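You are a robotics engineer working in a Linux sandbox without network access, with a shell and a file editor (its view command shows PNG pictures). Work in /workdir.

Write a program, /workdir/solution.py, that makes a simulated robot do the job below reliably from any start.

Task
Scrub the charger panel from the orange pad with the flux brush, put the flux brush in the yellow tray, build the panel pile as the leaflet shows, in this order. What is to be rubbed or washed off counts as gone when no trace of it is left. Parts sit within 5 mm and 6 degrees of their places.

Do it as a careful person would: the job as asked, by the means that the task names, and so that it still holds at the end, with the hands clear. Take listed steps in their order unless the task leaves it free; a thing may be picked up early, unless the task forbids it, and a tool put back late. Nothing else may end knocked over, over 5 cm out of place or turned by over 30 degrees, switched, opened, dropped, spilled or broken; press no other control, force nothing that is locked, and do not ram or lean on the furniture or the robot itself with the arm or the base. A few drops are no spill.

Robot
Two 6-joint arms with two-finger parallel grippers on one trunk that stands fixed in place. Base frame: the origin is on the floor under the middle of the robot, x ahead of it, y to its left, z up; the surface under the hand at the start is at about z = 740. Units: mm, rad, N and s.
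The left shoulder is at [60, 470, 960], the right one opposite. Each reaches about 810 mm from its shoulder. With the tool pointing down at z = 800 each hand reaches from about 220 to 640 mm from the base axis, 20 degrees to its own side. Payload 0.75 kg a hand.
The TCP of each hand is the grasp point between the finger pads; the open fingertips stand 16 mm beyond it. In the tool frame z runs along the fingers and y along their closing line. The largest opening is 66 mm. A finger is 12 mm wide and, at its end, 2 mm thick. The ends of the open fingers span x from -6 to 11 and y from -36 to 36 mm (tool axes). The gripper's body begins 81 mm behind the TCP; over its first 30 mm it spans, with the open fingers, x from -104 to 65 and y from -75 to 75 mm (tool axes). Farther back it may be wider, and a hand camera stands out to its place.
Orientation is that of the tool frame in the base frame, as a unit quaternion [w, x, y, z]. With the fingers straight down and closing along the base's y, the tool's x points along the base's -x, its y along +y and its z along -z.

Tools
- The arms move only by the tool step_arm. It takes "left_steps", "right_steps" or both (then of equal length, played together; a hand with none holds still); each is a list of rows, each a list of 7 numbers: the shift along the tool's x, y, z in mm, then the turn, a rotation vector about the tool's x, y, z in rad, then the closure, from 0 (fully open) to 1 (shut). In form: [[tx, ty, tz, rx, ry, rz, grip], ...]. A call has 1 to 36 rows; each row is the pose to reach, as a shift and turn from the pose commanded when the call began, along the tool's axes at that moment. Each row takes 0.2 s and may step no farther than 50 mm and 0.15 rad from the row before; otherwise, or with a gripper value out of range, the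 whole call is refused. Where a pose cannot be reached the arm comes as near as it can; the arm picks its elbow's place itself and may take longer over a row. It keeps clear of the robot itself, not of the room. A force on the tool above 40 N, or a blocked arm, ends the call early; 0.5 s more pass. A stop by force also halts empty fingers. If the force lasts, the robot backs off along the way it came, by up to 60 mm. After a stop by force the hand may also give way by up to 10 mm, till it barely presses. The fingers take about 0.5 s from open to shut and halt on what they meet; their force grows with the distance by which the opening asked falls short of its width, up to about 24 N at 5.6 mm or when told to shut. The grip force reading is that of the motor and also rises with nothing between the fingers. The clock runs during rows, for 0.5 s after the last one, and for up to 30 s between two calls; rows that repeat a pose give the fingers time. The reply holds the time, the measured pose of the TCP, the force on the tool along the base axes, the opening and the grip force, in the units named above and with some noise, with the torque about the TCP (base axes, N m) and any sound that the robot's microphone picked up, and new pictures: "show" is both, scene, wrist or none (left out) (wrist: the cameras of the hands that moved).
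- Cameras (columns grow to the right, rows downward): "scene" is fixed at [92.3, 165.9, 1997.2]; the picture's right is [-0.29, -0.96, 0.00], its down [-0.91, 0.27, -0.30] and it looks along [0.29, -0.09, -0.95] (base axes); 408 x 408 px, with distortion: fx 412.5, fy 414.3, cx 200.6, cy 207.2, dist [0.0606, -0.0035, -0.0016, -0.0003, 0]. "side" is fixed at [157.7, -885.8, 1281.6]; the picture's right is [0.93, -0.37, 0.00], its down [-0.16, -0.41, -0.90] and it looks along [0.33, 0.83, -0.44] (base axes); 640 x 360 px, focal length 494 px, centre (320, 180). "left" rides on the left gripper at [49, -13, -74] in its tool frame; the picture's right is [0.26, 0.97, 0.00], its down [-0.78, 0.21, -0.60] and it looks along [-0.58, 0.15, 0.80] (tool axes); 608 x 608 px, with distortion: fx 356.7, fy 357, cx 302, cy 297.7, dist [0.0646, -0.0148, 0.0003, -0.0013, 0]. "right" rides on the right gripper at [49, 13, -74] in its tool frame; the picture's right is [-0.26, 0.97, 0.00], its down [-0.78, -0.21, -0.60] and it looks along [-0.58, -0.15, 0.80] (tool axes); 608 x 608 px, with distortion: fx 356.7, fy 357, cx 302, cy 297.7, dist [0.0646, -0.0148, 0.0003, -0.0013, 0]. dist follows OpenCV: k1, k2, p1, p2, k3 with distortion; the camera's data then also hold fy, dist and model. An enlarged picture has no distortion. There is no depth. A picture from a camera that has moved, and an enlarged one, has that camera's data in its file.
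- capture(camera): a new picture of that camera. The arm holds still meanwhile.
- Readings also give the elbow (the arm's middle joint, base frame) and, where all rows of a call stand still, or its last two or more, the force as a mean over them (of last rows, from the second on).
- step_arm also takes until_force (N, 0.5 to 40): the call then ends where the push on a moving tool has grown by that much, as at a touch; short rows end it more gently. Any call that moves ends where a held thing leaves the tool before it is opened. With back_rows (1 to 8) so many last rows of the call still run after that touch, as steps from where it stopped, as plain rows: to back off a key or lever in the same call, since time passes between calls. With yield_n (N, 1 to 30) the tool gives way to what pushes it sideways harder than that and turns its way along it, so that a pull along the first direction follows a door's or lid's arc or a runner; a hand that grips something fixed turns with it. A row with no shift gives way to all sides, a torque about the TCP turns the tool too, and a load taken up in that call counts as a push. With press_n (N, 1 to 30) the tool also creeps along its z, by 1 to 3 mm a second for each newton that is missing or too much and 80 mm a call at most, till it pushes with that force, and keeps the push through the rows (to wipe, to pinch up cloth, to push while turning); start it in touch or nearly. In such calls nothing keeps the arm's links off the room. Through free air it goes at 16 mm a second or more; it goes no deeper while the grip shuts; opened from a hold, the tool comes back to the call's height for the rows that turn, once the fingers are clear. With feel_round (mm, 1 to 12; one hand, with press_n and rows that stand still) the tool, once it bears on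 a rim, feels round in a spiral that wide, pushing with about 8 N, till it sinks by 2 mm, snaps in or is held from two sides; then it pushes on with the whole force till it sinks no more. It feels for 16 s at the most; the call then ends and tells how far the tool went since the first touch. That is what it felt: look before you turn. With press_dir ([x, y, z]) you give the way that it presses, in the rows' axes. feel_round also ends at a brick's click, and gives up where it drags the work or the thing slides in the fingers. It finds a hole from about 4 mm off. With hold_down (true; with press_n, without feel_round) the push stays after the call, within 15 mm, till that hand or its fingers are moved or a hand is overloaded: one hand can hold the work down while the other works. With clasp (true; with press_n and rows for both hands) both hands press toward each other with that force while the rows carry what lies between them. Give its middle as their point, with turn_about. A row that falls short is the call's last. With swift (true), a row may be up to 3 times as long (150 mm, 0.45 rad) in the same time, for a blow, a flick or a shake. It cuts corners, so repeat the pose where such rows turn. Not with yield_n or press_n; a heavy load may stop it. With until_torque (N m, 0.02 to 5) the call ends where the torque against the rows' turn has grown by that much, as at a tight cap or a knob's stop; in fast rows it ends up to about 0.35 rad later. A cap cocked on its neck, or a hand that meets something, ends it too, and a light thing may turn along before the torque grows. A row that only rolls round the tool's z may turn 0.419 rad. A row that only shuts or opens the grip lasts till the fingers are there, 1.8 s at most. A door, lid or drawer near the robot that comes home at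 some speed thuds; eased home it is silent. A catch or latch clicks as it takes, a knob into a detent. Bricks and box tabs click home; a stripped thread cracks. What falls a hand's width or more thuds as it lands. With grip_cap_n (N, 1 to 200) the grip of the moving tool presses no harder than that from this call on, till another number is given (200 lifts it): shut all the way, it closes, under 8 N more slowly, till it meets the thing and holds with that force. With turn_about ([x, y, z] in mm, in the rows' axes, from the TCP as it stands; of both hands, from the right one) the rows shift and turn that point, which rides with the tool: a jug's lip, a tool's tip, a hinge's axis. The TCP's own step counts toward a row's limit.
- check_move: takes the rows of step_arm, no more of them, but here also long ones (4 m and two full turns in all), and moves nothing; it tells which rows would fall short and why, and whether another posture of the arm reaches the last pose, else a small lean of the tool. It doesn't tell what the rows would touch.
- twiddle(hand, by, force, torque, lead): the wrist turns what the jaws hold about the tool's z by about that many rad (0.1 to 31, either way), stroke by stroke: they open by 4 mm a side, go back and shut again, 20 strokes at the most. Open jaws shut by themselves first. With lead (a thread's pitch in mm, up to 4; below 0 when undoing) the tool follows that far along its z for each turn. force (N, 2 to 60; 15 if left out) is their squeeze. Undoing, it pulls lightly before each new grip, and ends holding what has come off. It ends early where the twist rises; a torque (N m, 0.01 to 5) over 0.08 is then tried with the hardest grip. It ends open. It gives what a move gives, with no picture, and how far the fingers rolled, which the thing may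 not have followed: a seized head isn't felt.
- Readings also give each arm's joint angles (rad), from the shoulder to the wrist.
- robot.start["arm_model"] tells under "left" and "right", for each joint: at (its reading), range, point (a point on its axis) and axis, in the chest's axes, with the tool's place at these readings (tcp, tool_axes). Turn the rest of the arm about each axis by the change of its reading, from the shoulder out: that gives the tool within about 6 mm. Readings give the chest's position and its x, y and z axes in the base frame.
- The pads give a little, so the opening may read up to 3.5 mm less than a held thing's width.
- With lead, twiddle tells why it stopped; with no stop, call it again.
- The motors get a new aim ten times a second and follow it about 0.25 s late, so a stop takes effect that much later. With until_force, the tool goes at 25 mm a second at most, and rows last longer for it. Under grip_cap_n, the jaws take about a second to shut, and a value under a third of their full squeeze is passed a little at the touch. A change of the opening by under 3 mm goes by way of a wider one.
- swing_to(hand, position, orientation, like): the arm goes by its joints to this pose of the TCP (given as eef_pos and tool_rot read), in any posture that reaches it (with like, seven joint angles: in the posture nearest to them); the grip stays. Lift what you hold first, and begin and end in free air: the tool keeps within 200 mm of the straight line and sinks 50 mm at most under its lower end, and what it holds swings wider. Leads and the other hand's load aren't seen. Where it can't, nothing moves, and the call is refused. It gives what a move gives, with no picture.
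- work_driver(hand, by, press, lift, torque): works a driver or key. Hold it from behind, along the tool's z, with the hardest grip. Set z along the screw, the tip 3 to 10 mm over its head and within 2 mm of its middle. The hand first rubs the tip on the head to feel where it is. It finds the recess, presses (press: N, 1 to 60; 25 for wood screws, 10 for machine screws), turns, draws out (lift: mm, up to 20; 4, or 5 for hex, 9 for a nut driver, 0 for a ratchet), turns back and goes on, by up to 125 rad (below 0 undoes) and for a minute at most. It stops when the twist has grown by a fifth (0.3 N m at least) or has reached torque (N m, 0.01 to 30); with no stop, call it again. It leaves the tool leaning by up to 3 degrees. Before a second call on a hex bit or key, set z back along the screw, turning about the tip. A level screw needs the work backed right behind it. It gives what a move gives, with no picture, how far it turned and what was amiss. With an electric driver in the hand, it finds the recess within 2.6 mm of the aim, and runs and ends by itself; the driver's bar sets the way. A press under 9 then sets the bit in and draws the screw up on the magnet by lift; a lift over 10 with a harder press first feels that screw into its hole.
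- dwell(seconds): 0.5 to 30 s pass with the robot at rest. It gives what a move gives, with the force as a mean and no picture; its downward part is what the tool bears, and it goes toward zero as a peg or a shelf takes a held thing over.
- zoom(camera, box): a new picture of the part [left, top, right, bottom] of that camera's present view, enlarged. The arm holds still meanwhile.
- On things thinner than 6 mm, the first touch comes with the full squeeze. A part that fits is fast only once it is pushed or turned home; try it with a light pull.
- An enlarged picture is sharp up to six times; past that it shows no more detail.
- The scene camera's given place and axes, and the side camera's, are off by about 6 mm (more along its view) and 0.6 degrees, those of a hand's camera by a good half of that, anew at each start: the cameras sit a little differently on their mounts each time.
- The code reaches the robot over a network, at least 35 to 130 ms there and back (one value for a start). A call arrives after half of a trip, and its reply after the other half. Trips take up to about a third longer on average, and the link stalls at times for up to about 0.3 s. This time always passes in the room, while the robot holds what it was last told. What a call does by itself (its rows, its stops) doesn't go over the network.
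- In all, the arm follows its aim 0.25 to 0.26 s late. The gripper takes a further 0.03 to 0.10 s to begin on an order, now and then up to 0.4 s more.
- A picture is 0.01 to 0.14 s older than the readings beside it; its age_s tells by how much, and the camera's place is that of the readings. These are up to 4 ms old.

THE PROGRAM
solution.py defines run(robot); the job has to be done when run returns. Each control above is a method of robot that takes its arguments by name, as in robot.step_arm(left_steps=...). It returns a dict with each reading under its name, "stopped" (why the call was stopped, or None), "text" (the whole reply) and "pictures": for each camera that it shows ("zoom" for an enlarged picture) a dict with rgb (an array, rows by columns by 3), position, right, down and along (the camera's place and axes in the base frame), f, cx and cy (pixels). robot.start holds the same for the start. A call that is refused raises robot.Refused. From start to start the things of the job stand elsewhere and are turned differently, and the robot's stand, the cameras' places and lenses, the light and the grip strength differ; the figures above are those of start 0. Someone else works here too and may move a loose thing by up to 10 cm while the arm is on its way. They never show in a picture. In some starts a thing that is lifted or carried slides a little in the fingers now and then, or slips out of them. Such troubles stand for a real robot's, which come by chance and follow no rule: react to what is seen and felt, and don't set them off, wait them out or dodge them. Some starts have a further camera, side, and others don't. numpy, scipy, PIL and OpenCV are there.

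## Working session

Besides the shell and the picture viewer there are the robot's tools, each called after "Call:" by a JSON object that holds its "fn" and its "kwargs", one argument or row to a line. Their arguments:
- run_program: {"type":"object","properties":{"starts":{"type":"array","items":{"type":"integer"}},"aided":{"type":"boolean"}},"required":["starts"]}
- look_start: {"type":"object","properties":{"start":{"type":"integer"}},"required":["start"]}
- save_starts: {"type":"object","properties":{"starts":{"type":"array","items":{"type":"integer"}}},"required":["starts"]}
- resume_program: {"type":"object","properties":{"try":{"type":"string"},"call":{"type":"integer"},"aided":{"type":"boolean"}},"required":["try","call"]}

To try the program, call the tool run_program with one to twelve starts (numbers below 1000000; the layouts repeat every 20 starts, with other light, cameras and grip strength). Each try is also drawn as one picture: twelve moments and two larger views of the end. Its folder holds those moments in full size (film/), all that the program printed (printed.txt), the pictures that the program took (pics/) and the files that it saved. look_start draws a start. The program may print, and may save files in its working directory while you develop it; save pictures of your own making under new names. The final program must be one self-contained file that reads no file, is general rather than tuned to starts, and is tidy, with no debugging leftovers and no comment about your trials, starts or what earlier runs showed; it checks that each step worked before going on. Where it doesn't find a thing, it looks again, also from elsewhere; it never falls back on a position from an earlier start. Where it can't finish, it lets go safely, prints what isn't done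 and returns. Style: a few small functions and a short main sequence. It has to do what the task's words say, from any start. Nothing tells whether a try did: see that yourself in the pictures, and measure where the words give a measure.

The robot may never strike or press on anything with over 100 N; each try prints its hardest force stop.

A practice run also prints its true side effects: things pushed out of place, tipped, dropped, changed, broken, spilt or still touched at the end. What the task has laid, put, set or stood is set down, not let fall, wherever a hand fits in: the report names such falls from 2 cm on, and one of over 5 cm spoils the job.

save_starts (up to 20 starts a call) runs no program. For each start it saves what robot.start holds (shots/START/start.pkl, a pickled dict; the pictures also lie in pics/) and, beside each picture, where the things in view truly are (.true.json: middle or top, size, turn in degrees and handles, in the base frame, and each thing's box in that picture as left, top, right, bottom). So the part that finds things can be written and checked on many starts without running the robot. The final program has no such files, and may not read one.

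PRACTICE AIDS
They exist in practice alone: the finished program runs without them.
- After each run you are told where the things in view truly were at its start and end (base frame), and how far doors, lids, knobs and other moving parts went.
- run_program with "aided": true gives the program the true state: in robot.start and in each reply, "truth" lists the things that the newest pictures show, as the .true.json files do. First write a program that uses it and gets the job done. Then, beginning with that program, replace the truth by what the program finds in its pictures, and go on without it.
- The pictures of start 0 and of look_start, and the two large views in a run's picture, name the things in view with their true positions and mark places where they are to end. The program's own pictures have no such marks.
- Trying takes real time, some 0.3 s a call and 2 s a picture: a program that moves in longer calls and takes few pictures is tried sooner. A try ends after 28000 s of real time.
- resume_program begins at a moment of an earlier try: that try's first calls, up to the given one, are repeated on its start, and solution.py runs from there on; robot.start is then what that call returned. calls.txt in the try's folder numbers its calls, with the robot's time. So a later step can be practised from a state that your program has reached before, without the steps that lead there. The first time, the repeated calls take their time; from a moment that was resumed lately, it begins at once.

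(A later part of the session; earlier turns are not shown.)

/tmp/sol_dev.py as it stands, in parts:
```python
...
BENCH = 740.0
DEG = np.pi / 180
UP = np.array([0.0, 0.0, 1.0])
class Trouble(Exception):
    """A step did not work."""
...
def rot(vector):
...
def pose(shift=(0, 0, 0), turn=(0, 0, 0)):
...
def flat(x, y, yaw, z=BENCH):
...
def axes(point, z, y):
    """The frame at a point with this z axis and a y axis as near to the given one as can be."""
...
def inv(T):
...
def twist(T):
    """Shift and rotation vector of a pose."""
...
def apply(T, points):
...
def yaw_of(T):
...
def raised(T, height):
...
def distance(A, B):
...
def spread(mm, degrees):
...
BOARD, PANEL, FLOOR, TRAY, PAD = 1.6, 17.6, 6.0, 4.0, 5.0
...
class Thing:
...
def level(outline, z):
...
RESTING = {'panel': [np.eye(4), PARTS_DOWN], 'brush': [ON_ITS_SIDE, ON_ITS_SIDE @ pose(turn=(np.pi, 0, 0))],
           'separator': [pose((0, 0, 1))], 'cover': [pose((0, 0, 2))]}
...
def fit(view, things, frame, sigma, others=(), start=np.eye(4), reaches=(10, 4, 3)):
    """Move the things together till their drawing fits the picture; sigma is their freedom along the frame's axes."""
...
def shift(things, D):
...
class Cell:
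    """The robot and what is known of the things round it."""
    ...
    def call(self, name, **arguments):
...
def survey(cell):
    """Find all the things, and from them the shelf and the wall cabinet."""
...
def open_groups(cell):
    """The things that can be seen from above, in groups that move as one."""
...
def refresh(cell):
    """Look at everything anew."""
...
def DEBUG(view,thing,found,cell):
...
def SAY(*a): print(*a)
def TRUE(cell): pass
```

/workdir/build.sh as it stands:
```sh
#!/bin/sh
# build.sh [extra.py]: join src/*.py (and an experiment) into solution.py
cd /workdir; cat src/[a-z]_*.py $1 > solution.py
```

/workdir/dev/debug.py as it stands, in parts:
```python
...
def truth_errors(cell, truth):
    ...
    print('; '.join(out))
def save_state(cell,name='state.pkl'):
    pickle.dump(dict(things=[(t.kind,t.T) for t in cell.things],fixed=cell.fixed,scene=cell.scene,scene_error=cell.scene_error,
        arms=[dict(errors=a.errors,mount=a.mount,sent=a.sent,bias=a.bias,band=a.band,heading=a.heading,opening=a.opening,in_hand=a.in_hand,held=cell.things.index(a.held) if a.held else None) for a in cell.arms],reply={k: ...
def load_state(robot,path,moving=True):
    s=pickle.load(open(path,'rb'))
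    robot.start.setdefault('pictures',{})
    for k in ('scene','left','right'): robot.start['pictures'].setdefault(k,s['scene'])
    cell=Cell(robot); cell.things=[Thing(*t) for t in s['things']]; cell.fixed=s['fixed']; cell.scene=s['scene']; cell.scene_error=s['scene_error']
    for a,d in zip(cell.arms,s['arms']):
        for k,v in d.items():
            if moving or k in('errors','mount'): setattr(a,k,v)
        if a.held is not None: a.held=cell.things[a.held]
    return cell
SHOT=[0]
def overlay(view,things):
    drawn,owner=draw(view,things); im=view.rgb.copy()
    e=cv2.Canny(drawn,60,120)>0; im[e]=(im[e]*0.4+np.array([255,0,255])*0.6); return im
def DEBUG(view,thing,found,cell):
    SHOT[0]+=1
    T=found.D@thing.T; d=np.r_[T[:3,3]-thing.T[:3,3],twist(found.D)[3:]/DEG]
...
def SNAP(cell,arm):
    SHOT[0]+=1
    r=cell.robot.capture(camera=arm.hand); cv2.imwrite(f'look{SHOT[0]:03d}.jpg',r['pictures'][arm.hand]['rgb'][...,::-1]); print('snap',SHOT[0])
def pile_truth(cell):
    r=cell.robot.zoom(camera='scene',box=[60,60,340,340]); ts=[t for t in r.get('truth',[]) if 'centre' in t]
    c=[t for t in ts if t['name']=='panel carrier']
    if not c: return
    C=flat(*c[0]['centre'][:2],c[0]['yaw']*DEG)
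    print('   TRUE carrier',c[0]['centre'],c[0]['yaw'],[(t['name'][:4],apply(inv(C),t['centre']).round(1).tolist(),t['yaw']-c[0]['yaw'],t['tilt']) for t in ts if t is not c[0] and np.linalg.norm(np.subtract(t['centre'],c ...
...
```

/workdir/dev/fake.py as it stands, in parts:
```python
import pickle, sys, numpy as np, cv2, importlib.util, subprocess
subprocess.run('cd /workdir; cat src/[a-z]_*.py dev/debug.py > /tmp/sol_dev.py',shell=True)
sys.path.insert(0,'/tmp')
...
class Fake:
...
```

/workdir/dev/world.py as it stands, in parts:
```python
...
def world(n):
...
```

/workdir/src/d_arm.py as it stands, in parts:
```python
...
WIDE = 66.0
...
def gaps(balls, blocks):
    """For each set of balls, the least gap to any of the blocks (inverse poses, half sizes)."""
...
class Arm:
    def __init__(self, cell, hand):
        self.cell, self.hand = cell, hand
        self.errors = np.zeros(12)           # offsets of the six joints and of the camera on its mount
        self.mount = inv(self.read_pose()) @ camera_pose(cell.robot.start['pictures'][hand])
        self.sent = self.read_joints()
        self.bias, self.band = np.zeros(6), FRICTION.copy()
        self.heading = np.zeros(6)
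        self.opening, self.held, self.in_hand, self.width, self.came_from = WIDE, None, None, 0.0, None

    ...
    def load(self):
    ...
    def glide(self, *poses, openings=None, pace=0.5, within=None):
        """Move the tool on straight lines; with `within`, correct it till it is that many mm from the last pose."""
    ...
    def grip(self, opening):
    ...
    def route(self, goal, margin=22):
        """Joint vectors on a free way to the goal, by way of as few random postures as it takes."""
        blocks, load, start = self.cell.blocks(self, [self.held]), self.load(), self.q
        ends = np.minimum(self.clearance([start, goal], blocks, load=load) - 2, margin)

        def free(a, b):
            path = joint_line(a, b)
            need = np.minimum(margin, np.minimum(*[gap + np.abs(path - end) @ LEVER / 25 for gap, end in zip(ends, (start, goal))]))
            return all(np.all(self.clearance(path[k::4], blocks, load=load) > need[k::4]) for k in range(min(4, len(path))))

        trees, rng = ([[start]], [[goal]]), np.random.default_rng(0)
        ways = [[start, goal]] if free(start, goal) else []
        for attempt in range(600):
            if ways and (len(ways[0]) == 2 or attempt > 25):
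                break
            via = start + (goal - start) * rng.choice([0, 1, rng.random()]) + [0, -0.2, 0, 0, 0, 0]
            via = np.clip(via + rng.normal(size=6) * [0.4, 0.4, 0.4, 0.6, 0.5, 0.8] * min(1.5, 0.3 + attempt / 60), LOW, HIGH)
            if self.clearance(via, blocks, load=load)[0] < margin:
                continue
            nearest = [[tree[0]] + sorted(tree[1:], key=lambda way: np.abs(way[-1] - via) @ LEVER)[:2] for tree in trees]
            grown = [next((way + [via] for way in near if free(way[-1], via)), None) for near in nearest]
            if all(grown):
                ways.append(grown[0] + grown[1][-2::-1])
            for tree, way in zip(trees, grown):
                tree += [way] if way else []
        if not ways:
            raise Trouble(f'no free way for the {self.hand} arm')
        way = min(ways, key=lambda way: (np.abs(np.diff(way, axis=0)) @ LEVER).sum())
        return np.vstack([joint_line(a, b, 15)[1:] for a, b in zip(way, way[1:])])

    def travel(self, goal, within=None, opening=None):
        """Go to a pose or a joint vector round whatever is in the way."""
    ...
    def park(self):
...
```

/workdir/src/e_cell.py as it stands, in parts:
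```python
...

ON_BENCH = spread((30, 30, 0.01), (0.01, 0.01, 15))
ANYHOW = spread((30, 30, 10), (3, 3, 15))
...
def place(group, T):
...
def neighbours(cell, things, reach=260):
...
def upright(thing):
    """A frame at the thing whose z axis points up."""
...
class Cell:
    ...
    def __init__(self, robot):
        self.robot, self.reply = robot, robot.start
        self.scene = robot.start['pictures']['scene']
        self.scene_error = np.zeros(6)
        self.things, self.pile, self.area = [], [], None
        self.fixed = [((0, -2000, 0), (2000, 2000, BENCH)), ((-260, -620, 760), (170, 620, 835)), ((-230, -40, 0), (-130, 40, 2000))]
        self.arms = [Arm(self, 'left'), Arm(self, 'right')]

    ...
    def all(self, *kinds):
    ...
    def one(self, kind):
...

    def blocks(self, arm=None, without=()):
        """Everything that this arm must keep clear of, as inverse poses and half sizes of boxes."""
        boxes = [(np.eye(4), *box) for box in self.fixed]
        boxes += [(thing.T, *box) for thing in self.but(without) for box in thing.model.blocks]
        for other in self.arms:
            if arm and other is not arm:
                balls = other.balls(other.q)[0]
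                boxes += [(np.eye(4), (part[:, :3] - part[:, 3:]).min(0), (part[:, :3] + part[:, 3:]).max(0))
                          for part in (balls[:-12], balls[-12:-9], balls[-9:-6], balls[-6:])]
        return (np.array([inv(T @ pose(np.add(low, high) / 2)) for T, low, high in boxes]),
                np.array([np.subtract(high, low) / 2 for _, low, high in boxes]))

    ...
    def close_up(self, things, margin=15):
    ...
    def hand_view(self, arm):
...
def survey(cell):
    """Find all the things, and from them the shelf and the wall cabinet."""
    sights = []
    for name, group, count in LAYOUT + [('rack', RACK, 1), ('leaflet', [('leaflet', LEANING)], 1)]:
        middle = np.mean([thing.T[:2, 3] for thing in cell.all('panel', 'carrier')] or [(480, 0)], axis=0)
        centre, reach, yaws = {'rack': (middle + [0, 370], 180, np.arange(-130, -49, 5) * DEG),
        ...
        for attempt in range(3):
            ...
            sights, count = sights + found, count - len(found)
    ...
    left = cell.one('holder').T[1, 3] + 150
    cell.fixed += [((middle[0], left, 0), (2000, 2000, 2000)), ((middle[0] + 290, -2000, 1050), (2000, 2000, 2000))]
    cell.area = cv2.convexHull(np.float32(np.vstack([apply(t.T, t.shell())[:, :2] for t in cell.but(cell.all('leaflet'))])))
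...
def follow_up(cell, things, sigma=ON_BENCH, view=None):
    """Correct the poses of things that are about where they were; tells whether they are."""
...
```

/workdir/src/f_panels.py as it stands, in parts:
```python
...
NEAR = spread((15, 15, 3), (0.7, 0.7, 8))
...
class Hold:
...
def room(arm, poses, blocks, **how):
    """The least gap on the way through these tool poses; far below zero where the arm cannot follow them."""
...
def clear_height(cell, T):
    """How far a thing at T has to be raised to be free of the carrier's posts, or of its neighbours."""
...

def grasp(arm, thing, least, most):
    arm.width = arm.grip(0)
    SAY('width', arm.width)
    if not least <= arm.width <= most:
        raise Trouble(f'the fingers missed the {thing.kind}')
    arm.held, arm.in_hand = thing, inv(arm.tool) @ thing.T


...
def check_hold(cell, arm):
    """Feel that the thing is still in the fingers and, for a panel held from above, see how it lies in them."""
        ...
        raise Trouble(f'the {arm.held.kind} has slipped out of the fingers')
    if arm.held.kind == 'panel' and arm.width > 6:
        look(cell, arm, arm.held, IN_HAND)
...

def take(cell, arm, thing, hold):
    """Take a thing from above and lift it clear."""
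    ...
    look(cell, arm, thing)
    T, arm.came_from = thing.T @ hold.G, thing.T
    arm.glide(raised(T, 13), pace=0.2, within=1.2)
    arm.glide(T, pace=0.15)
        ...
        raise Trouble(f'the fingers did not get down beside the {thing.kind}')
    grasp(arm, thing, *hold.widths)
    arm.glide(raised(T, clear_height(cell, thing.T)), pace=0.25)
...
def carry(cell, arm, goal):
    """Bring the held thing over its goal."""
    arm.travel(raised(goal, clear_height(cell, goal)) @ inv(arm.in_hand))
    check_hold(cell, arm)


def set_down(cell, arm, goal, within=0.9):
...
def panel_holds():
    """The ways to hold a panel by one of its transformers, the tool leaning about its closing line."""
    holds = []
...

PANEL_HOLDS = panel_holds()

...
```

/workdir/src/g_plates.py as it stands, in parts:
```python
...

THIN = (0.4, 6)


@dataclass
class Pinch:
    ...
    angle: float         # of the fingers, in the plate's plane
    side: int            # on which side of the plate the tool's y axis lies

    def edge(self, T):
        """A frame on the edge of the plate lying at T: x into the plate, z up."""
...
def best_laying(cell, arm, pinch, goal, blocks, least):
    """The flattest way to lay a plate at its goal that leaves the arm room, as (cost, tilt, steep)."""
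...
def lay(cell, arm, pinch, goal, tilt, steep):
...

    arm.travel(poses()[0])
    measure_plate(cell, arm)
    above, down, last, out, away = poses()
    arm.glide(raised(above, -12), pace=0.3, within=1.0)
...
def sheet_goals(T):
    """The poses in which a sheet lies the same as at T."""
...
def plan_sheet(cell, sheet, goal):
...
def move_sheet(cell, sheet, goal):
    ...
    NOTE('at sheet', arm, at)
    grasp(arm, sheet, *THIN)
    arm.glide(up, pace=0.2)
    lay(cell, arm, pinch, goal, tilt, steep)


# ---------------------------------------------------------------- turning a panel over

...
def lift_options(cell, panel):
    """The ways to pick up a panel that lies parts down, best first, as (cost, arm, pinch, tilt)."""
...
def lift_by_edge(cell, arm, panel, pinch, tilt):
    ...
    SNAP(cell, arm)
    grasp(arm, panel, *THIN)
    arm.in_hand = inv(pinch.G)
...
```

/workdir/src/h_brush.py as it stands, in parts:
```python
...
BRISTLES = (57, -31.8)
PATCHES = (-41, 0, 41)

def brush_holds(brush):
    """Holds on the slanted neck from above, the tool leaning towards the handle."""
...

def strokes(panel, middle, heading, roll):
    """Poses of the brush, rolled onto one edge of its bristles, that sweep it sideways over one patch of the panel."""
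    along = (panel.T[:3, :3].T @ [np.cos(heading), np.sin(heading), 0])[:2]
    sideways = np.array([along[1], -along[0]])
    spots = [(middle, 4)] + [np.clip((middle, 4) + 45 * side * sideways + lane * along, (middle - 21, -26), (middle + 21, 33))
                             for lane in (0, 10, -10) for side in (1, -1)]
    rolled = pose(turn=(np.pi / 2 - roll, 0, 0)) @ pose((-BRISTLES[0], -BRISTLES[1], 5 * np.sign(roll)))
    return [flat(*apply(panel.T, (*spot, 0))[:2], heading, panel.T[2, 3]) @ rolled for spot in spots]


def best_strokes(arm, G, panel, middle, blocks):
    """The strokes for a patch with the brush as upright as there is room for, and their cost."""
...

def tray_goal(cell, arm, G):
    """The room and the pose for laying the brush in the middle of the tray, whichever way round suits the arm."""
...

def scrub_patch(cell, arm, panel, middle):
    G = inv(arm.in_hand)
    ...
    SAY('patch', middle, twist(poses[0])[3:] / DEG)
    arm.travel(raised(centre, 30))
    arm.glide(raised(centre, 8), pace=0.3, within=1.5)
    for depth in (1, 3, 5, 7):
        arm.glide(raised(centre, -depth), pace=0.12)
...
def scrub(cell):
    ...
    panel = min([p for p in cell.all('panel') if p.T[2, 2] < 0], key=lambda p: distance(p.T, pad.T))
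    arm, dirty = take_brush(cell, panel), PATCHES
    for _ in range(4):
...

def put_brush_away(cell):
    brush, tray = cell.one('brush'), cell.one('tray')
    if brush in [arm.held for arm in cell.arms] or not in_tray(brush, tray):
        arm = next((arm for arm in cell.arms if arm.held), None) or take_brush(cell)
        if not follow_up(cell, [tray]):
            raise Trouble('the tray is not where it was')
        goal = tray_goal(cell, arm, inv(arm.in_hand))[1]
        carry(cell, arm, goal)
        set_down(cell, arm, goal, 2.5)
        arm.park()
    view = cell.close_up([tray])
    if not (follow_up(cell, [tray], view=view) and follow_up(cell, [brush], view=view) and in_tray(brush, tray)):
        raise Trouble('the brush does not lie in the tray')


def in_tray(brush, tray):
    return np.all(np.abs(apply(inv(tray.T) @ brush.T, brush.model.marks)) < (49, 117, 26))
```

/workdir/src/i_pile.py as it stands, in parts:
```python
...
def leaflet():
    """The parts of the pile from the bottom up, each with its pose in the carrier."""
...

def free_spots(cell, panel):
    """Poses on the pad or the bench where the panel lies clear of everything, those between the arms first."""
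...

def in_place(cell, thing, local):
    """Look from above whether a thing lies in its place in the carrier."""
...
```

```bash
cd /workdir; python - <<'EOF'
import re
def sub(path, old, new):
    s=open(path).read(); assert s.count(old)==1, (path, old, s.count(old)); open(path,'w').write(s.replace(old,new))
def cut(path, start, end, new):
    s=open(path).read(); i=s.index(start); j=s.index(end,i) if end else len(s); open(path,'w').write(s[:i]+new+s[j:])
f='src/f_panels.py'
sub(f,'''def grasp(arm, thing, least, most):
    arm.width = arm.grip(0)
    SAY('width', arm.width)
    if not least <= arm.width <= most:
        raise Trouble(f'the fingers missed the {thing.kind}')
    arm.held, arm.in_hand = thing, inv(arm.tool) @ thing.T
''','''def grasp(arm, thing, hold):
    arm.width = arm.grip(0)
    SAY('width', arm.width)
    if not hold.widths[0] <= arm.width <= hold.widths[1]:
        raise Trouble(f'the fingers missed the {thing.kind}')
    arm.held, arm.hold, arm.in_hand, arm.came_from = thing, hold, inv(arm.tool) @ thing.T, thing.T
''')
sub(f,"if arm.held.kind == 'panel' and arm.width > 6:","if arm.held.kind == 'panel' and isinstance(arm.hold, Hold):")
sub(f,"T, arm.came_from = thing.T @ hold.G, thing.T\n","T = thing.T @ hold.G\n")
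sub(f,"grasp(arm, thing, *hold.widths)","grasp(arm, thing, hold)")
sub(f,'''def take(cell''','''def check_below(cell, arm, point, kinds=('carrier', 'tray', 'pad')):
    """Make sure that what the hand has come to was not moved meanwhile, as far as that can be seen."""
    thing, in_sight = min(cell.all(*kinds), key=lambda thing: np.linalg.norm(thing.T[:3, 3] - point)), 0
    for picture in (lambda: cell.close_up([thing]), lambda: cell.hand_view(arm)) if np.linalg.norm(thing.T[:3, 3] - point) < 110 else ():
        view = picture()
        found = fit(view, [thing], upright(thing), NEAR, neighbours(cell, [thing]))
        DEBUG(view, thing, found, cell)
        if found.holds(6, 0.5) and np.abs(apply(found.D @ thing.T, thing.shell()) - apply(thing.T, thing.shell())).max() < 6:
            return
        in_sight = max(in_sight, found.visible)
    if in_sight > 10:
        raise Trouble(f'the {thing.kind} is not where it was')


def take(cell''')
sub(f,'''    arm.travel(raised(goal, clear_height(cell, goal)) @ inv(arm.in_hand))
    check_hold(cell, arm)
''','''    arm.travel(raised(goal, clear_height(cell, goal)) @ inv(arm.in_hand))
    check_below(cell, arm, goal[:3, 3])
    check_hold(cell, arm)
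''')
cut(f,'PANEL_HOLDS = panel_holds()',None,'''def brush_holds(up):
    """Holds on the slanted neck of the brush from above, the tool leaning towards the handle."""
    holds, across = [], np.array([0.56, 0.83, 0])
    for lean, side in itertools.product(np.array([0, 10, 20, 30]) * DEG, (1, -1)):
        z = rot(-across * lean * up) @ (-UP * up)
        tips = np.array([7, -2, 0]) + z * (5.3 - 6 * np.sin(lean)) / np.cos(lean)
        holds.append(Hold(axes(tips, z, across * side) @ pose((-2.5, 0, -16)), 30, (6, 16), lean * 10))
    return holds


HOLDS = {('panel', True): panel_holds(), ('brush', True): brush_holds(1), ('brush', False): brush_holds(-1)}


def holds(thing):
    return HOLDS[thing.kind, thing.kind == 'panel' or thing.T[2, 2] > 0]


def hold_costs(cell, thing, T):
    """For each arm and each hold, how cramped it is to take or set down the thing at T."""
    rooms, height = [], clear_height(cell, T)
    for arm in cell.arms:
        blocks = cell.blocks(arm, [thing])
        rooms.append([room(arm, [raised(T @ hold.G, h) for h in (0, height / 2, height)], blocks, opening=hold.opening, skip=3)
                      for hold in holds(thing)])
    return np.where(np.array(rooms) > 3, 2 * np.maximum(12 - np.array(rooms), 0), np.inf)


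def best_hold(cell, thing, costs):
    """The least cost, and the arm and hold that it belongs to."""
    costs = costs + [hold.cost for hold in holds(thing)]
    arm, hold = np.unravel_index(costs.argmin(), costs.shape)
    return costs.min(), cell.arms[arm], holds(thing)[hold]


def free_spots(cell, thing):
    """Poses on the pad or the bench where the thing lies clear of everything, those between the arms first."""
    pad, shell = cell.one('pad'), thing.shell(20)
    lying = RESTING[thing.kind][int(thing.kind == 'brush' and thing.T[2, 2] < 0)]
    on_pad = [pad.T @ flat(0, 0, yaw, PAD) for yaw in (0, np.pi) if thing.kind == 'panel']
    grid = [flat(x, y, yaw * DEG) @ lying for x in range(240, 660, 30) for y in range(-450, 420, 30) for yaw in range(0, 360, 30)
            if cv2.pointPolygonTest(cell.area, (x, y), True) > 30]
    for poses, without in ((on_pad, [thing, pad]), (sorted(grid, key=lambda T: abs(T[1, 3]) + T[0, 3] / 3), [thing])):
        back, half = cell.blocks(without=without)
        for T in poses:
            if gaps(level(apply(T, shell), 0)[None], (back[1:], half[1:]))[0] > 14 and all(
                    cv2.pointPolygonTest(cell.area, point, True) > -15 for point in apply(T, thing.shell(200))[:, :2].tolist()):
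                yield T


def plan_hop(cell, thing, target):
    """The best move, as (cost, arm, hold, spot), to a free spot from which the thing can go on at the target's costs."""
    start, plans = hold_costs(cell, thing, thing.T), []
    for spot in itertools.islice(free_spots(cell, thing), 300 if np.isfinite(start).any() else 0):
        costs = hold_costs(cell, thing, spot)
        cost, arm, hold = best_hold(cell, thing, start + costs)
        cost += best_hold(cell, thing, costs + target)[0]
        plans += [(cost, arm, hold, spot)] if cost < np.inf else []
        if len(plans) > 12:
            break
    return min(plans, key=lambda plan: plan[0], default=None)


def move(cell, thing, arm, hold, goal):
    take(cell, arm, thing, hold)
    carry(cell, arm, goal)
    set_down(cell, arm, goal)
    arm.park()
''')
g='src/g_plates.py'
sub(g,'THIN = (0.4, 6)\n\n\n','')
sub(g,"    side: int            # on which side of the plate the tool's y axis lies\n","    side: int            # on which side of the plate the tool's y axis lies\n    widths = (0.4, 6)\n")
sub(g,"grasp(arm, sheet, *THIN)","grasp(arm, sheet, pinch)")
sub(g,"grasp(arm, panel, *THIN)","grasp(arm, panel, pinch)")
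sub(g,"    arm.travel(poses()[0])\n","    arm.travel(poses()[0])\n    check_below(cell, arm, goal[:3, 3])\n")
h='src/h_brush.py'
cut(h,'def brush_holds','def strokes','')
cut(h,'def strokes','def best_strokes','''def strokes(panel, middle, heading, roll):
    """Poses of the brush, rolled onto one edge of its bristles, that sweep it sideways over one patch of the panel."""
    along = (panel.T[:3, :3].T @ [np.cos(heading), np.sin(heading), 0])[:2]
    sideways, end = np.array([along[1], -along[0]]), min(66, 76 - 30 * abs(along[0]))
    low, high = (max(middle - 25, -end), -28), (min(middle + 25, end), 35)
    spots = [(middle, 4)] + [np.clip((middle, 4) + 45 * side * sideways + lane * along, low, high) for lane in (0, 10, -10) for side in (1, -1)]
    rolled = pose(turn=(np.pi / 2 - roll, 0, 0)) @ pose((-BRISTLES[0], -BRISTLES[1], 5 * np.sign(roll)))
    return [flat(*apply(panel.T, (*spot, 0))[:2], heading, panel.T[2, 3]) @ rolled for spot in spots]


''')
cut(h,'def tray_goal','def scrub_patch','''def scrub_costs(cell, panel):
    brush = cell.one('brush')
    return np.array([[np.mean([best_strokes(arm, hold.G, panel, middle, cell.blocks(arm, [brush]))[0] for middle in PATCHES])
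                      for hold in holds(brush)] for arm in cell.arms])


def tray_places(cell, up):
    """The two ways round in which the brush can lie in the middle of the tray."""
    return [cell.one('tray').T @ flat(0, 0, turn * DEG, TRAY) @ RESTING['brush'][not up] for turn in (90, -90)]


def tray_costs(cell):
    brush = cell.one('brush')
    return np.min([hold_costs(cell, brush, T) for T in tray_places(cell, brush.T[2, 2] > 0)], axis=0)


def take_brush(cell, target):
    """Take the brush in the hold that suits the target's costs, after laying it elsewhere if that helps."""
    brush = cell.one('brush')
    cost = best_hold(cell, brush, hold_costs(cell, brush, brush.T) + target)[0]
    if cost > target.min() + 60 and (plan := plan_hop(cell, brush, target)) and plan[0] < cost:
        SAY('brush hop', cost, plan[0], plan[1].hand, twist(plan[3]))
        move(cell, brush, *plan[1:])
    cost, arm, hold = best_hold(cell, brush, hold_costs(cell, brush, brush.T) + target)
    if cost == np.inf:
        raise Trouble('no way to take the brush')
    SAY('brush', cost, arm.hand, hold.cost)
    take(cell, arm, brush, hold)
    return arm


''')
sub(h,"    arm.travel(raised(centre, 30))\n","    arm.travel(raised(centre, 30))\n    check_below(cell, arm, panel.T[:3, 3], ['panel'])\n")
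sub(h,"arm, dirty = take_brush(cell, panel), PATCHES","arm, dirty = take_brush(cell, scrub_costs(cell, panel) + np.minimum(tray_costs(cell), 50)), PATCHES")
cut(h,'def put_brush_away','def in_tray','''def put_brush_away(cell):
    brush, tray = cell.one('brush'), cell.one('tray')
    for _ in range(3):
        arm = next((arm for arm in cell.arms if arm.held), None)
        if not arm and in_tray(brush, tray):
            return
        arm = arm or take_brush(cell, tray_costs(cell))
        blocks, G = cell.blocks(arm, [brush]), arm.hold.G
        places = [T for T in tray_places(cell, G[2, 2] < 0) if room(arm, [raised(T @ G, 35), T @ G], blocks, opening=20, skip=3) > 3]
        goal = (places + [arm.came_from])[0]
        carry(cell, arm, goal)
        set_down(cell, arm, goal, 2.5)
        arm.park()
        view = cell.close_up([tray, brush])
        if not (follow_up(cell, [tray], view=view) and follow_up(cell, [brush], view=view)):
            raise Trouble('the brush does not lie where it was put')
    raise Trouble('the brush does not lie in the tray')


''')
i='src/i_pile.py'
cut(i,'def free_spots','def in_place','''def next_place(cell):
    """The kind of the pile's next part, and its pose."""
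    kind, local = list(leaflet())[len(cell.pile)]
    return kind, cell.one('carrier').T @ local


def plan_turning(cell, panel, target):
    """The best way to turn a panel over onto a free spot, if possible one from which it can go on to the target."""
    options, plans = lift_options(cell, panel)[:24], []
    for spot in itertools.islice(free_spots(cell, panel), 250 if options else 0):
        onward = None
        for cost, arm, pinch, lift in options:
            more, tilt, steep = best_laying(cell, arm, pinch, spot, cell.blocks(arm, [panel]), 30 * DEG)
            if more < np.inf:
                onward = onward or min(best_hold(cell, panel, hold_costs(cell, panel, spot) + target)[0], 80)
                plans.append((cost + more + onward, onward < 80, arm, pinch, lift, spot, tilt, steep))
        if sum(plan[1] for plan in plans) > 12:
            break
    return min(plans, key=lambda plan: plan[0])[2:] if plans else None


def turn_over(cell, panel, arm, pinch, lift, spot, tilt, steep):
    SAY('turn', arm.hand, pinch, lift / DEG, twist(spot), tilt / DEG, steep / DEG)
    lift_by_edge(cell, arm, panel, pinch, lift)
    lay(cell, arm, pinch, spot, tilt, steep)
    arm.park()
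    if not follow_up(cell, [panel]):
        raise Trouble('the panel does not lie where it was laid')


def choose(cell, goal):
    """The next thing to do to fill a panel's place, as (function, panel, further arguments)."""
    loose, carrier = [panel for panel in cell.all('panel') if panel not in cell.pile], cell.one('carrier')
    astray = [p for p in loose if distance(p.T, carrier.T) < 130 or p.T[2, 3] > BENCH + PAD + 4 + PANEL * (p.T[2, 2] < 0)]
    face_up = [panel for panel in astray or loose if panel.T[2, 2] > 0]
    across = raised(goal, 20) @ pose((0, -2 * apply(inv(carrier.T), goal[:3, 3])[1], 0))
    plans = []
    for panel in face_up:
        start = hold_costs(cell, panel, panel.T)
        cost, arm, hold = best_hold(cell, panel, start + hold_costs(cell, panel, goal))
        plans.append((cost + 15 * np.isfinite(start + hold_costs(cell, panel, across)).any(), panel, arm, hold, goal))
    if plans and min(plan[0] for plan in plans) < np.inf:
        return move, *min(plans, key=lambda plan: plan[0])[1:]
    target = hold_costs(cell, loose[0], goal)
    for panel in [panel for panel in astray or loose if panel not in face_up]:
        if plan := plan_turning(cell, panel, target):
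            return turn_over, panel, *plan
    for panel in face_up:
        if plan := plan_hop(cell, panel, target):
            return move, panel, *plan[1:]
    raise Trouble('no way to bring a panel to the carrier')


''')
cut(i,'def in_place',None,'''def in_place(cell, thing):
    """Look from above whether a thing lies in the pile's next place."""
    carrier = cell.one('carrier')
    if distance(thing.T, carrier.T) > 130:
        return False
    view = cell.close_up([carrier])
    if not (follow_up(cell, [carrier] + cell.pile, view=view) and follow_up(cell, [thing], view=view)):
        raise Trouble(f'the {thing.kind} does not lie in the carrier')
    goal = next_place(cell)[1]
    off = min((twist(inv(T) @ thing.T) for T in ([goal] if thing.kind == 'panel' else sheet_goals(goal))), key=lambda off: np.linalg.norm(off[3:]))
    SAY('off', thing.kind, off / spread(1, 1))
    TRUE(cell)
    return np.linalg.norm(off[:2]) < (2.5 if thing.kind == 'panel' else 4.5) and np.linalg.norm(off[3:]) < 2 * DEG


def add_panel(cell):
    for _ in range(6):
        action, panel, *arguments = choose(cell, next_place(cell)[1])
        SAY('next', action.__name__, twist(panel.T).round(1), [a.hand if isinstance(a, Arm) else (round(a.cost), a.G[:3, 2:].T) if isinstance(a, Hold) else '' for a in arguments])
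        action(cell, panel, *arguments)
        if in_place(cell, panel):
            return panel
    raise Trouble('the panel does not lie in its place')


def add_sheet(cell):
    kind, goal = next_place(cell)
    sheet = min([sheet for sheet in cell.all(kind) if sheet not in cell.pile], key=lambda sheet: distance(sheet.T, goal))
    if distance(sheet.T, goal) > 130:
        move_sheet(cell, sheet, goal)
    if not in_place(cell, sheet):
        raise Trouble(f'the {kind} does not lie in its place')
    return sheet


def add_part(cell):
    cell.pile.append(add_panel(cell) if next_place(cell)[0] == 'panel' else add_sheet(cell))
''')
sub(g,"    arm.glide(up, pace=0.2)\n    lay(cell, arm, pinch, goal, tilt, steep)\n","    arm.glide(up, pace=0.2)\n    check_hold(cell, arm)\n    lay(cell, arm, pinch, goal, tilt, steep)\n    arm.park()\n")
d='src/d_arm.py'
sub(d,"self.opening, self.held, self.in_hand, self.width, self.came_from = WIDE, None, None, 0.0, None","self.opening, self.width = WIDE, 0.0\n        self.held = self.hold = self.in_hand = self.came_from = None")
sub(d,"blocks, load, start = self.cell.blocks(self, [self.held]), self.load(), self.q","blocks, load, start = self.cell.blocks(self, [self.held], PANEL), self.load(), self.q")
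e='src/e_cell.py'
sub(e,"def blocks(self, arm=None, without=()):","def blocks(self, arm=None, without=(), floor=0.0):")
sub(e,"boxes = [(np.eye(4), *box) for box in self.fixed]\n","boxes = [(np.eye(4), *box) for box in [((0, -2000, 0), (2000, 2000, BENCH + floor))] + ROBOT + self.furniture]\n")
sub(e,"        self.things, self.pile, self.area = [], [], None\n        self.fixed = [((0, -2000, 0), (2000, 2000, BENCH)), ((-260, -620, 760), (170, 620, 835)), ((-230, -40, 0), (-130, 40, 2000))]\n","        self.things, self.pile, self.furniture, self.area, self.calibrated = [], [], [], None, False\n")
sub(e,"ON_BENCH = ","ROBOT = [((-260, -620, 760), (170, 620, 835)), ((-230, -40, 0), (-130, 40, 2000))]\nON_BENCH = ")
sub(e,"cell.fixed += [","cell.furniture = [")
sub(e,"    sights = []\n    for name","    sights, cell.things = [], []\n    for name")
s=open(e).read(); open(e,'w').write(s+"    cell.calibrated = True\n")
sub('dev/world.py','cell.fixed += [','cell.furniture = [')
EOF
cat > dev/t10.py <<'EOF'
from world import *
import time
def dry(n):
    c=world(n); t0=time.time(); out=[]
    panel=[p for p in c.all('panel') if p.T[2,2]<0][0]; brush=c.one('brush')
    S.SAY=lambda *a: None
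    def fake_move(cell,thing,arm,hold,T):
        out.append(f"{arm.hand[0].upper()}{hold.cost:.0f}"+('' if distance(T,c.one('carrier').T)<130 else f'hop({T[0,3]:.0f},{T[1,3]:.0f},{yaw_of(T)/DEG:.0f})')); thing.T=T
    def fake_take(cell,arm,thing,hold):
        out.append(f"brush{arm.hand[0].upper()}{hold.cost:.0f}"+str([(round(r[0]),round(yaw_of(r[1][0])/DEG)) for m in PATCHES for r in [best_strokes(arm,hold.G,panel,m,cell.blocks(arm,[thing]))] if r[1]]).replace(' ',''))
    S.take=fake_take; S.move=fake_move
    try: take_brush(c,scrub_costs(c,panel)+np.minimum(tray_costs(c),50))
    except Trouble as e: out.append(str(e))
    out.append(f'[{time.time()-t0:.0f}s]')
    brush.T=tray_places(c,True)[0]
    while len(c.pile)<9 and not os.environ.get('BRUSH'):
        kind,goal=next_place(c); t1=time.time()
        try:
            if kind!='panel':
                s=min([s for s in c.all(kind) if s not in c.pile],key=lambda s:distance(s.T,goal))
                arm,pinch,T,tilt,steep=plan_sheet(c,s,goal); out.append(f"<{arm.hand[0]}{pinch.point[0]},{pinch.angle/DEG:.0f},t{tilt/DEG:.0f},s{steep/DEG:.0f}>"); s.T=goal; c.pile.append(s); continue
            action,pn,*args=choose(c,goal)
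        except Trouble as e: out.append(str(e).upper()); break
        if action is fake_move: action(c,pn,*args)
        else:
            arm,pinch,lift,T,tilt,steep=args; pn.T=T
            out.append(f"FLIP{arm.hand[0].upper()}({pinch.point[0]:.0f},{pinch.point[1]:.0f},a{pinch.angle/DEG:.0f},lift{lift/DEG:.0f})->({T[0,3]:.0f},{T[1,3]:.0f},{yaw_of(T)/DEG:.0f},t{tilt/DEG:.0f},s{steep/DEG:.0f})")
        if time.time()-t1>5: out.append(f'[{time.time()-t1:.0f}s]')
        if distance(pn.T,goal)<1: c.pile.append(pn)
    print(n,' '.join(out),f'{time.time()-t0:.0f}s',flush=True)
import os
for n in sys.argv[1:]: dry(int(n))
EOF
tail -3 /tmp/b.txt; pkill -f t10.py; cd dev; export OMP_NUM_THREADS=1 OPENBLAS_NUM_THREADS=1; BRUSH=1 python t10.py 5 15 4 0
```

```text
brush 34.865721949128506 right 1.7453292519943295
  brush right 1.7 [(24, 50), (40, 80), (35, 70)]
   L6 R10 L6 R10 FLIPL(80,-32,a0,lift35)->(323,3,91,t20,s30)[4s] L6 L2hop(323,3,-89)[6s] R10 18s
5 R0hop(270,-150,120) brushR3[(36,80),(33,70),(35,60)] [11s] 11s
15 R0hop(270,-120,120) brushR5[(32,70),(32,70),(26,60)] [13s] 13s
4 no way to take the brush [14s] 14s
0 brushR3[(16,10),(16,10),(16,10)] [4s] 4s
```

```bash
cd /workdir/dev; cat > t11.py <<'EOF'
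from world import *
for n in map(int,sys.argv[1:]):
    c=world(n); brush=c.one('brush'); panel=[p for p in c.all('panel') if p.T[2,2]<0][0]
    print('layout',n, twist(panel.T)[:3], twist(brush.T)[:3], 'tray',twist(c.one('tray').T))
    for arm in c.arms:
        blocks=c.blocks(arm,[brush])
        for hold in holds(brush):
            gap=room(arm,[brush.T@hold.G,raised(brush.T@hold.G,35)],blocks,opening=hold.opening,skip=3)
            print(' ',arm.hand,round(hold.cost,1),np.round(hold.G[:3,1],1),round(gap,1),[round(min(999,best_strokes(arm,hold.G,panel,m,blocks)[0])) for m in PATCHES])
    print(tray_costs(c))
EOF
OMP_NUM_THREADS=1 python t11.py 4
```

```text
layout 4 [233.    0.  762.6] [ 226. -330.  747.] tray [ 441.29 -448.14  740.      0.      0.     -1.57]
  left 0.0 [0.6 0.8 0. ] -1000.0 [64, 56, 56]
  left 0.0 [-0.6 -0.8  0. ] -1000.0 [41, 55, 40]
  left 1.7 [0.6 0.8 0. ] -1000.0 [56, 57, 46]
  left 1.7 [-0.6 -0.8  0. ] -1000.0 [41, 56, 42]
  left 3.5 [ 0.6  0.8 -0. ] -1000.0 [56, 56, 46]
  left 3.5 [-0.6 -0.8  0. ] -1000.0 [56, 33, 46]
  left 5.2 [ 0.6  0.8 -0. ] -1000.0 [40, 34, 35]
  left 5.2 [-0.6 -0.8  0. ] -1000.0 [35, 25, 35]
  right 0.0 [0.6 0.8 0. ] 2.0 [64, 56, 63]
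  right 0.0 [-0.6 -0.8  0. ] -1000.0 [62, 64, 72]
  right 1.7 [0.6 0.8 0. ] -1000.0 [56, 56, 48]
  right 1.7 [-0.6 -0.8  0. ] -1000.0 [56, 62, 62]
  right 3.5 [ 0.6  0.8 -0. ] -1000.0 [63, 56, 51]
  right 3.5 [-0.6 -0.8  0. ] -1000.0 [64, 58, 59]
  right 5.2 [ 0.6  0.8 -0. ] -1000.0 [64, 57, 50]
  right 5.2 [-0.6 -0.8  0. ] -1000.0 [59, 58, 55]
[[inf inf inf inf inf inf inf inf]
 [ 0.  0.  0.  0.  0.  0.  0.  0.]]
```

```bash
cd /workdir; python - <<'EOF'
def sub(path, old, new):
    s=open(path).read(); assert s.count(old)==1, (path, old, s.count(old)); open(path,'w').write(s.replace(old,new))
f='src/f_panels.py'
sub(f,"np.array([0, 10, 20, 30]) * DEG, (1, -1)):\n        z = rot(-across","np.array([0, 10, 20, 30, -12, -24]) * DEG, (1, -1)):\n        z = rot(-across")
sub(f,"(5.3 - 6 * np.sin(lean))","(5.3 - 6 * np.sin(abs(lean)))")
sub(f,"(6, 16), lean * 10)","(6, 16), abs(lean) * 10)")
sub(f,"the tool leaning towards the handle","the tool leaning about its closing line")
EOF
cd dev; OMP_NUM_THREADS=1 python t11.py 4 | grep -v left; export OMP_NUM_THREADS=1 OPENBLAS_NUM_THREADS=1; BRUSH=1 python t10.py 4 2 17 19
```

```text
layout 4 [233.    0.  762.6] [ 226. -330.  747.] tray [ 441.29 -448.14  740.      0.      0.     -1.57]
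  right 0.0 [0.6 0.8 0. ] 2.0 [64, 56, 63]
  right 0.0 [-0.6 -0.8  0. ] -1000.0 [62, 64, 72]
  right 1.7 [0.6 0.8 0. ] -1000.0 [56, 56, 48]
  right 1.7 [-0.6 -0.8  0. ] -1000.0 [56, 62, 62]
  right 3.5 [ 0.6  0.8 -0. ] -1000.0 [63, 56, 51]
  right 3.5 [-0.6 -0.8  0. ] -1000.0 [64, 58, 59]
  right 5.2 [ 0.6  0.8 -0. ] -1000.0 [64, 57, 50]
  right 5.2 [-0.6 -0.8  0. ] -1000.0 [59, 58, 55]
  right 2.1 [0.6 0.8 0. ] 12.4 [71, 78, 999]
  right 2.1 [-0.6 -0.8  0. ] -1000.0 [68, 79, 999]
  right 4.2 [0.6 0.8 0. ] 18.1 [999, 999, 999]
  right 4.2 [-0.6 -0.8 -0. ] -1000.0 [64, 999, 999]
[[inf inf inf inf inf inf inf inf inf inf inf inf]
 [ 0.  0.  0.  0.  0.  0.  0.  0.  0.  0.  0.  0.]]
4 R2hop(570,-210,-60) brushR2[(56,-150),(56,120),(48,100)] [26s] 26s
2 brushR2[(43,80),(60,80),(63,80)] [20s] 20s
17 brushR2[(43,70),(59,80),(71,80)] [18s] 18s
19 brushR0[(60,-160),(56,110),(56,90)] [22s] 22s
```

```bash
cd /workdir; python - <<'EOF'
s=open('dev/debug.py').read()
i=s.index('def save_state'); j=s.index('SHOT=[0]')
s=s[:i]+'''def save_state(cell,name='state.pkl'):
    pickle.dump(dict(things=[(t.kind,t.T) for t in cell.things],pile=[cell.things.index(t) for t in cell.pile],
        plain={k:getattr(cell,k) for k in ('furniture','area','calibrated','scene','scene_error')},
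        arms=[dict({k:getattr(a,k) for k in ('errors','mount','sent','bias','band','heading','opening','in_hand','width','came_from')},
                   held=cell.things.index(a.held) if a.held else None,hold=a.hold and (type(a.hold).__name__,vars(a.hold))) for a in cell.arms],
        reply={k:v for k,v in cell.reply.items() if k!='pictures'}),open(name,'wb'))
def load_state(robot,path):
    s=pickle.load(open(path,'rb'))
    robot.start.setdefault('pictures',{})
    for k in ('scene','left','right'): robot.start['pictures'].setdefault(k,s['plain']['scene'])
    for k,v in s['reply'].items(): robot.start.setdefault(k,v)
    cell=Cell(robot); cell.things=[Thing(*t) for t in s['things']]; cell.pile=[cell.things[i] for i in s['pile']]
    for k,v in s['plain'].items(): setattr(cell,k,v)
    for a,d in zip(cell.arms,s['arms']):
        for k,v in d.items(): setattr(a,k,v)
        if a.held is not None: a.held=cell.things[a.held]
        if a.hold: a.hold=globals()[a.hold[0]](**a.hold[1])
    return cell
'''+s[j:]
i=s.index('def pile_truth')
s=s[:i]+'''LAST={}
_call=Cell.call
def _spy(cell,name,**k):
    r=_call(cell,name,**k); LAST['n']=LAST.get('n',0)+1
    if 'truth' in r: LAST['truth']=r['truth']
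    if r.get('sound') or 'thud' in r.get('text','') : print('SOUND',r.get('sound'),r['text'][-200:])
    return r
Cell.call=_spy
def TRUE(cell):
    ts=[t for t in LAST.get('truth',[]) if 'centre' in t]
    c=[t for t in ts if t['name']=='panel carrier']
    if not c: return
    C=flat(*c[0]['centre'][:2],c[0]['yaw']*DEG)
    print('   TRUE carrier',c[0]['centre'],c[0]['yaw'],[(t['name'][:4],apply(inv(C),t['centre']).round(1).tolist(),round(t['yaw']-c[0]['yaw'],1),t['tilt']) for t in ts if t is not c[0] and np.linalg.norm(np.subtract(t['centre'],c[0]['centre'])[:2])<130])
def SAY(*a): print(*a)
def STEP(cell,number):
    print(f'===== step {number} t={cell.reply["time"]} calls={LAST.get("n",0)} cpu={time.process_time():.0f} wall={time.strftime("%H:%M:%S")}'); save_state(cell,f'state{number}.pkl')
'''
s=s.replace("r=cell.robot.capture(camera=arm.hand)","r=cell.call('capture',camera=arm.hand)")
open('dev/debug.py','w').write(s)
EOF
./build.sh dev/debug.py; cd dev; cat > t13.py <<'EOF'
from fake import *
import time
for n in range(4):
    r=Fake(n); c=Cell(r); S.DEBUG=lambda *a:None; t0=time.time()
    survey(c); print(n,r.n,round(time.time()-t0)); truth_errors(c,r.start['truth'])
    if n==0:
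        t0=time.time(); refresh(c); print('refresh',time.time()-t0); truth_errors(c,r.start['truth'])
        for kind,d in (('panel',(60,-50,0)),('brush',(-40,70,0)),('carrier',(50,50,0)),('tray',(0,60,0)),('holder',(70,0,0))):
            things=[g for g in open_groups(c) if g[0].kind==kind][-1]; shift(things,pose(d)); t0=time.time(); k=r.n; refresh(c); print('refresh',kind,time.time()-t0,r.n-k); truth_errors(c,r.start['truth'])
EOF
OMP_NUM_THREADS=1 python t13.py
```

```text
0 12 18
carr [-8.4 -2.7] 0.4; tray [-7.  -3.7] -179.8; pad [-7.4 -2.8] -179.1; pane [-7.9 -2.7] -0.5; pane [-7.7 -2.5] 0.4; pane [-7.9 -2.4] -0.0; pane [-7.6 -2.4] 0.6; pane [-7.3 -3.3] 0.4; pane [-6.9 -3.7] 0.4; brus [-8.5 -4.3] -0.1; sepa [-8.3 -1.8] -0.1; sepa [-7.8 -1.9] -0.1; cove [-8.2 -1.8] -0.1
refresh 5.407730340957642
carr [-8.4 -2.7] 0.4; tray [-7.1 -3.8] -179.7; pad [-7.4 -2.6] -179.9; pane [-8.  -2.6] -0.1; pane [-9.1 -2.6] 0.5; pane [-9.3 -2.8] -0.1; pane [-8.9 -2.5] 0.7; pane [-8.8 -2.1] 0.6; pane [-7.8 -2.8] 0.5; brus [-11.7   0.9] 1.0; sepa [-8.2 -1.8] -0.1; sepa [-7.8 -1.9] -0.1; cove [-8.2 -1.8] -0.1
refresh panel 12.291513681411743 13
carr [-8.4 -2.6] 0.4; tray [-7.  -3.7] -179.8; pad [-7.2 -2.6] -179.9; pane [-8.  -2.6] -0.1; pane [-9.1 -2.6] 0.5; pane [-9.3 -2.9] -0.1; pane [-8.8 -2.5] 0.7; pane [-9. -2.] 0.6; pane [-7.8 -2.8] 0.5; brus [-13.    2.8] 1.3; sepa [-8.2 -1.8] -0.1; sepa [-7.7 -1.9] -0.1; cove [-8.2 -1.8] -0.1
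refresh brush 10.61237907409668 13
carr [-8.4 -2.7] 0.4; tray [-7.1 -3.8] -179.7; pad [-7.2 -2.6] -180.0; pane [-7.9 -2.6] -0.1; pane [-9.1 -2.7] 0.5; pane [-9.3 -2.9] -0.1; pane [-8.8 -2.5] 0.7; pane [-8.9 -2.1] 0.6; pane [-7.8 -2.8] 0.5; brus [-12.9   2.7] 1.3; sepa [-8.2 -1.8] -0.1; sepa [-7.7 -1.9] -0.1; cove [-8.1 -1.8] -0.1
refresh carrier 7.726815223693848 13
carr [-8.4 -2.7] 0.4; tray [-7.  -3.6] -179.8; pad [-7.2 -2.6] -180.0; pane [-8.  -2.6] -0.1; pane [-9.  -2.6] 0.6; pane [-9.3 -2.9] -0.1; pane [-8.6 -2.5] 0.7; pane [-8.9 -2.1] 0.6; pane [-7.8 -2.8] 0.5; brus [-13.8   3.9] 1.4; sepa [-8.1 -1.6] -0.1; sepa [-7.6 -1.7] -0.1; cove [-8.  -1.6] -0.1
refresh tray 7.455610275268555 13
carr [-8.4 -2.6] 0.4; tray [-7.  -3.7] -179.8; pad [-7.2 -2.6] -180.0; pane [-8.  -2.6] -0.1; pane [-9.1 -2.7] 0.5; pane [-9.3 -2.9] -0.1; pane [-8.9 -2.5] 0.7; pane [-9.  -1.9] 0.7; pane [-7.8 -2.8] 0.5; brus [-14.1   4.3] 1.4; sepa [-8.1 -1.6] -0.2; sepa [-7.6 -1.6] -0.2; cove [-8.  -1.6] -0.2Traceback (most recent call last):
  File "/workdir/dev/t13.py", line 9, in <module>
    things=[g for g in open_groups(c) if g[0].kind==kind][-1]; shift(things,pose(d)); t0=time.time(); k=r.n; refresh(c); print('refresh',kind,time.time()-t0,r.n-k); truth_errors(c,r.start['truth'])
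                                                                                                             ~~~~~~~^^^
  File "/tmp/sol_dev.py", line 875, in refresh
    find_again(cell, things)
    ~~~~~~~~~~^^^^^^^^^^^^^^
  File "/tmp/sol_dev.py", line 868, in find_again
    raise Trouble(f'the {first.kind} was not found again')
sol_dev.Trouble: the holder was not found again
```

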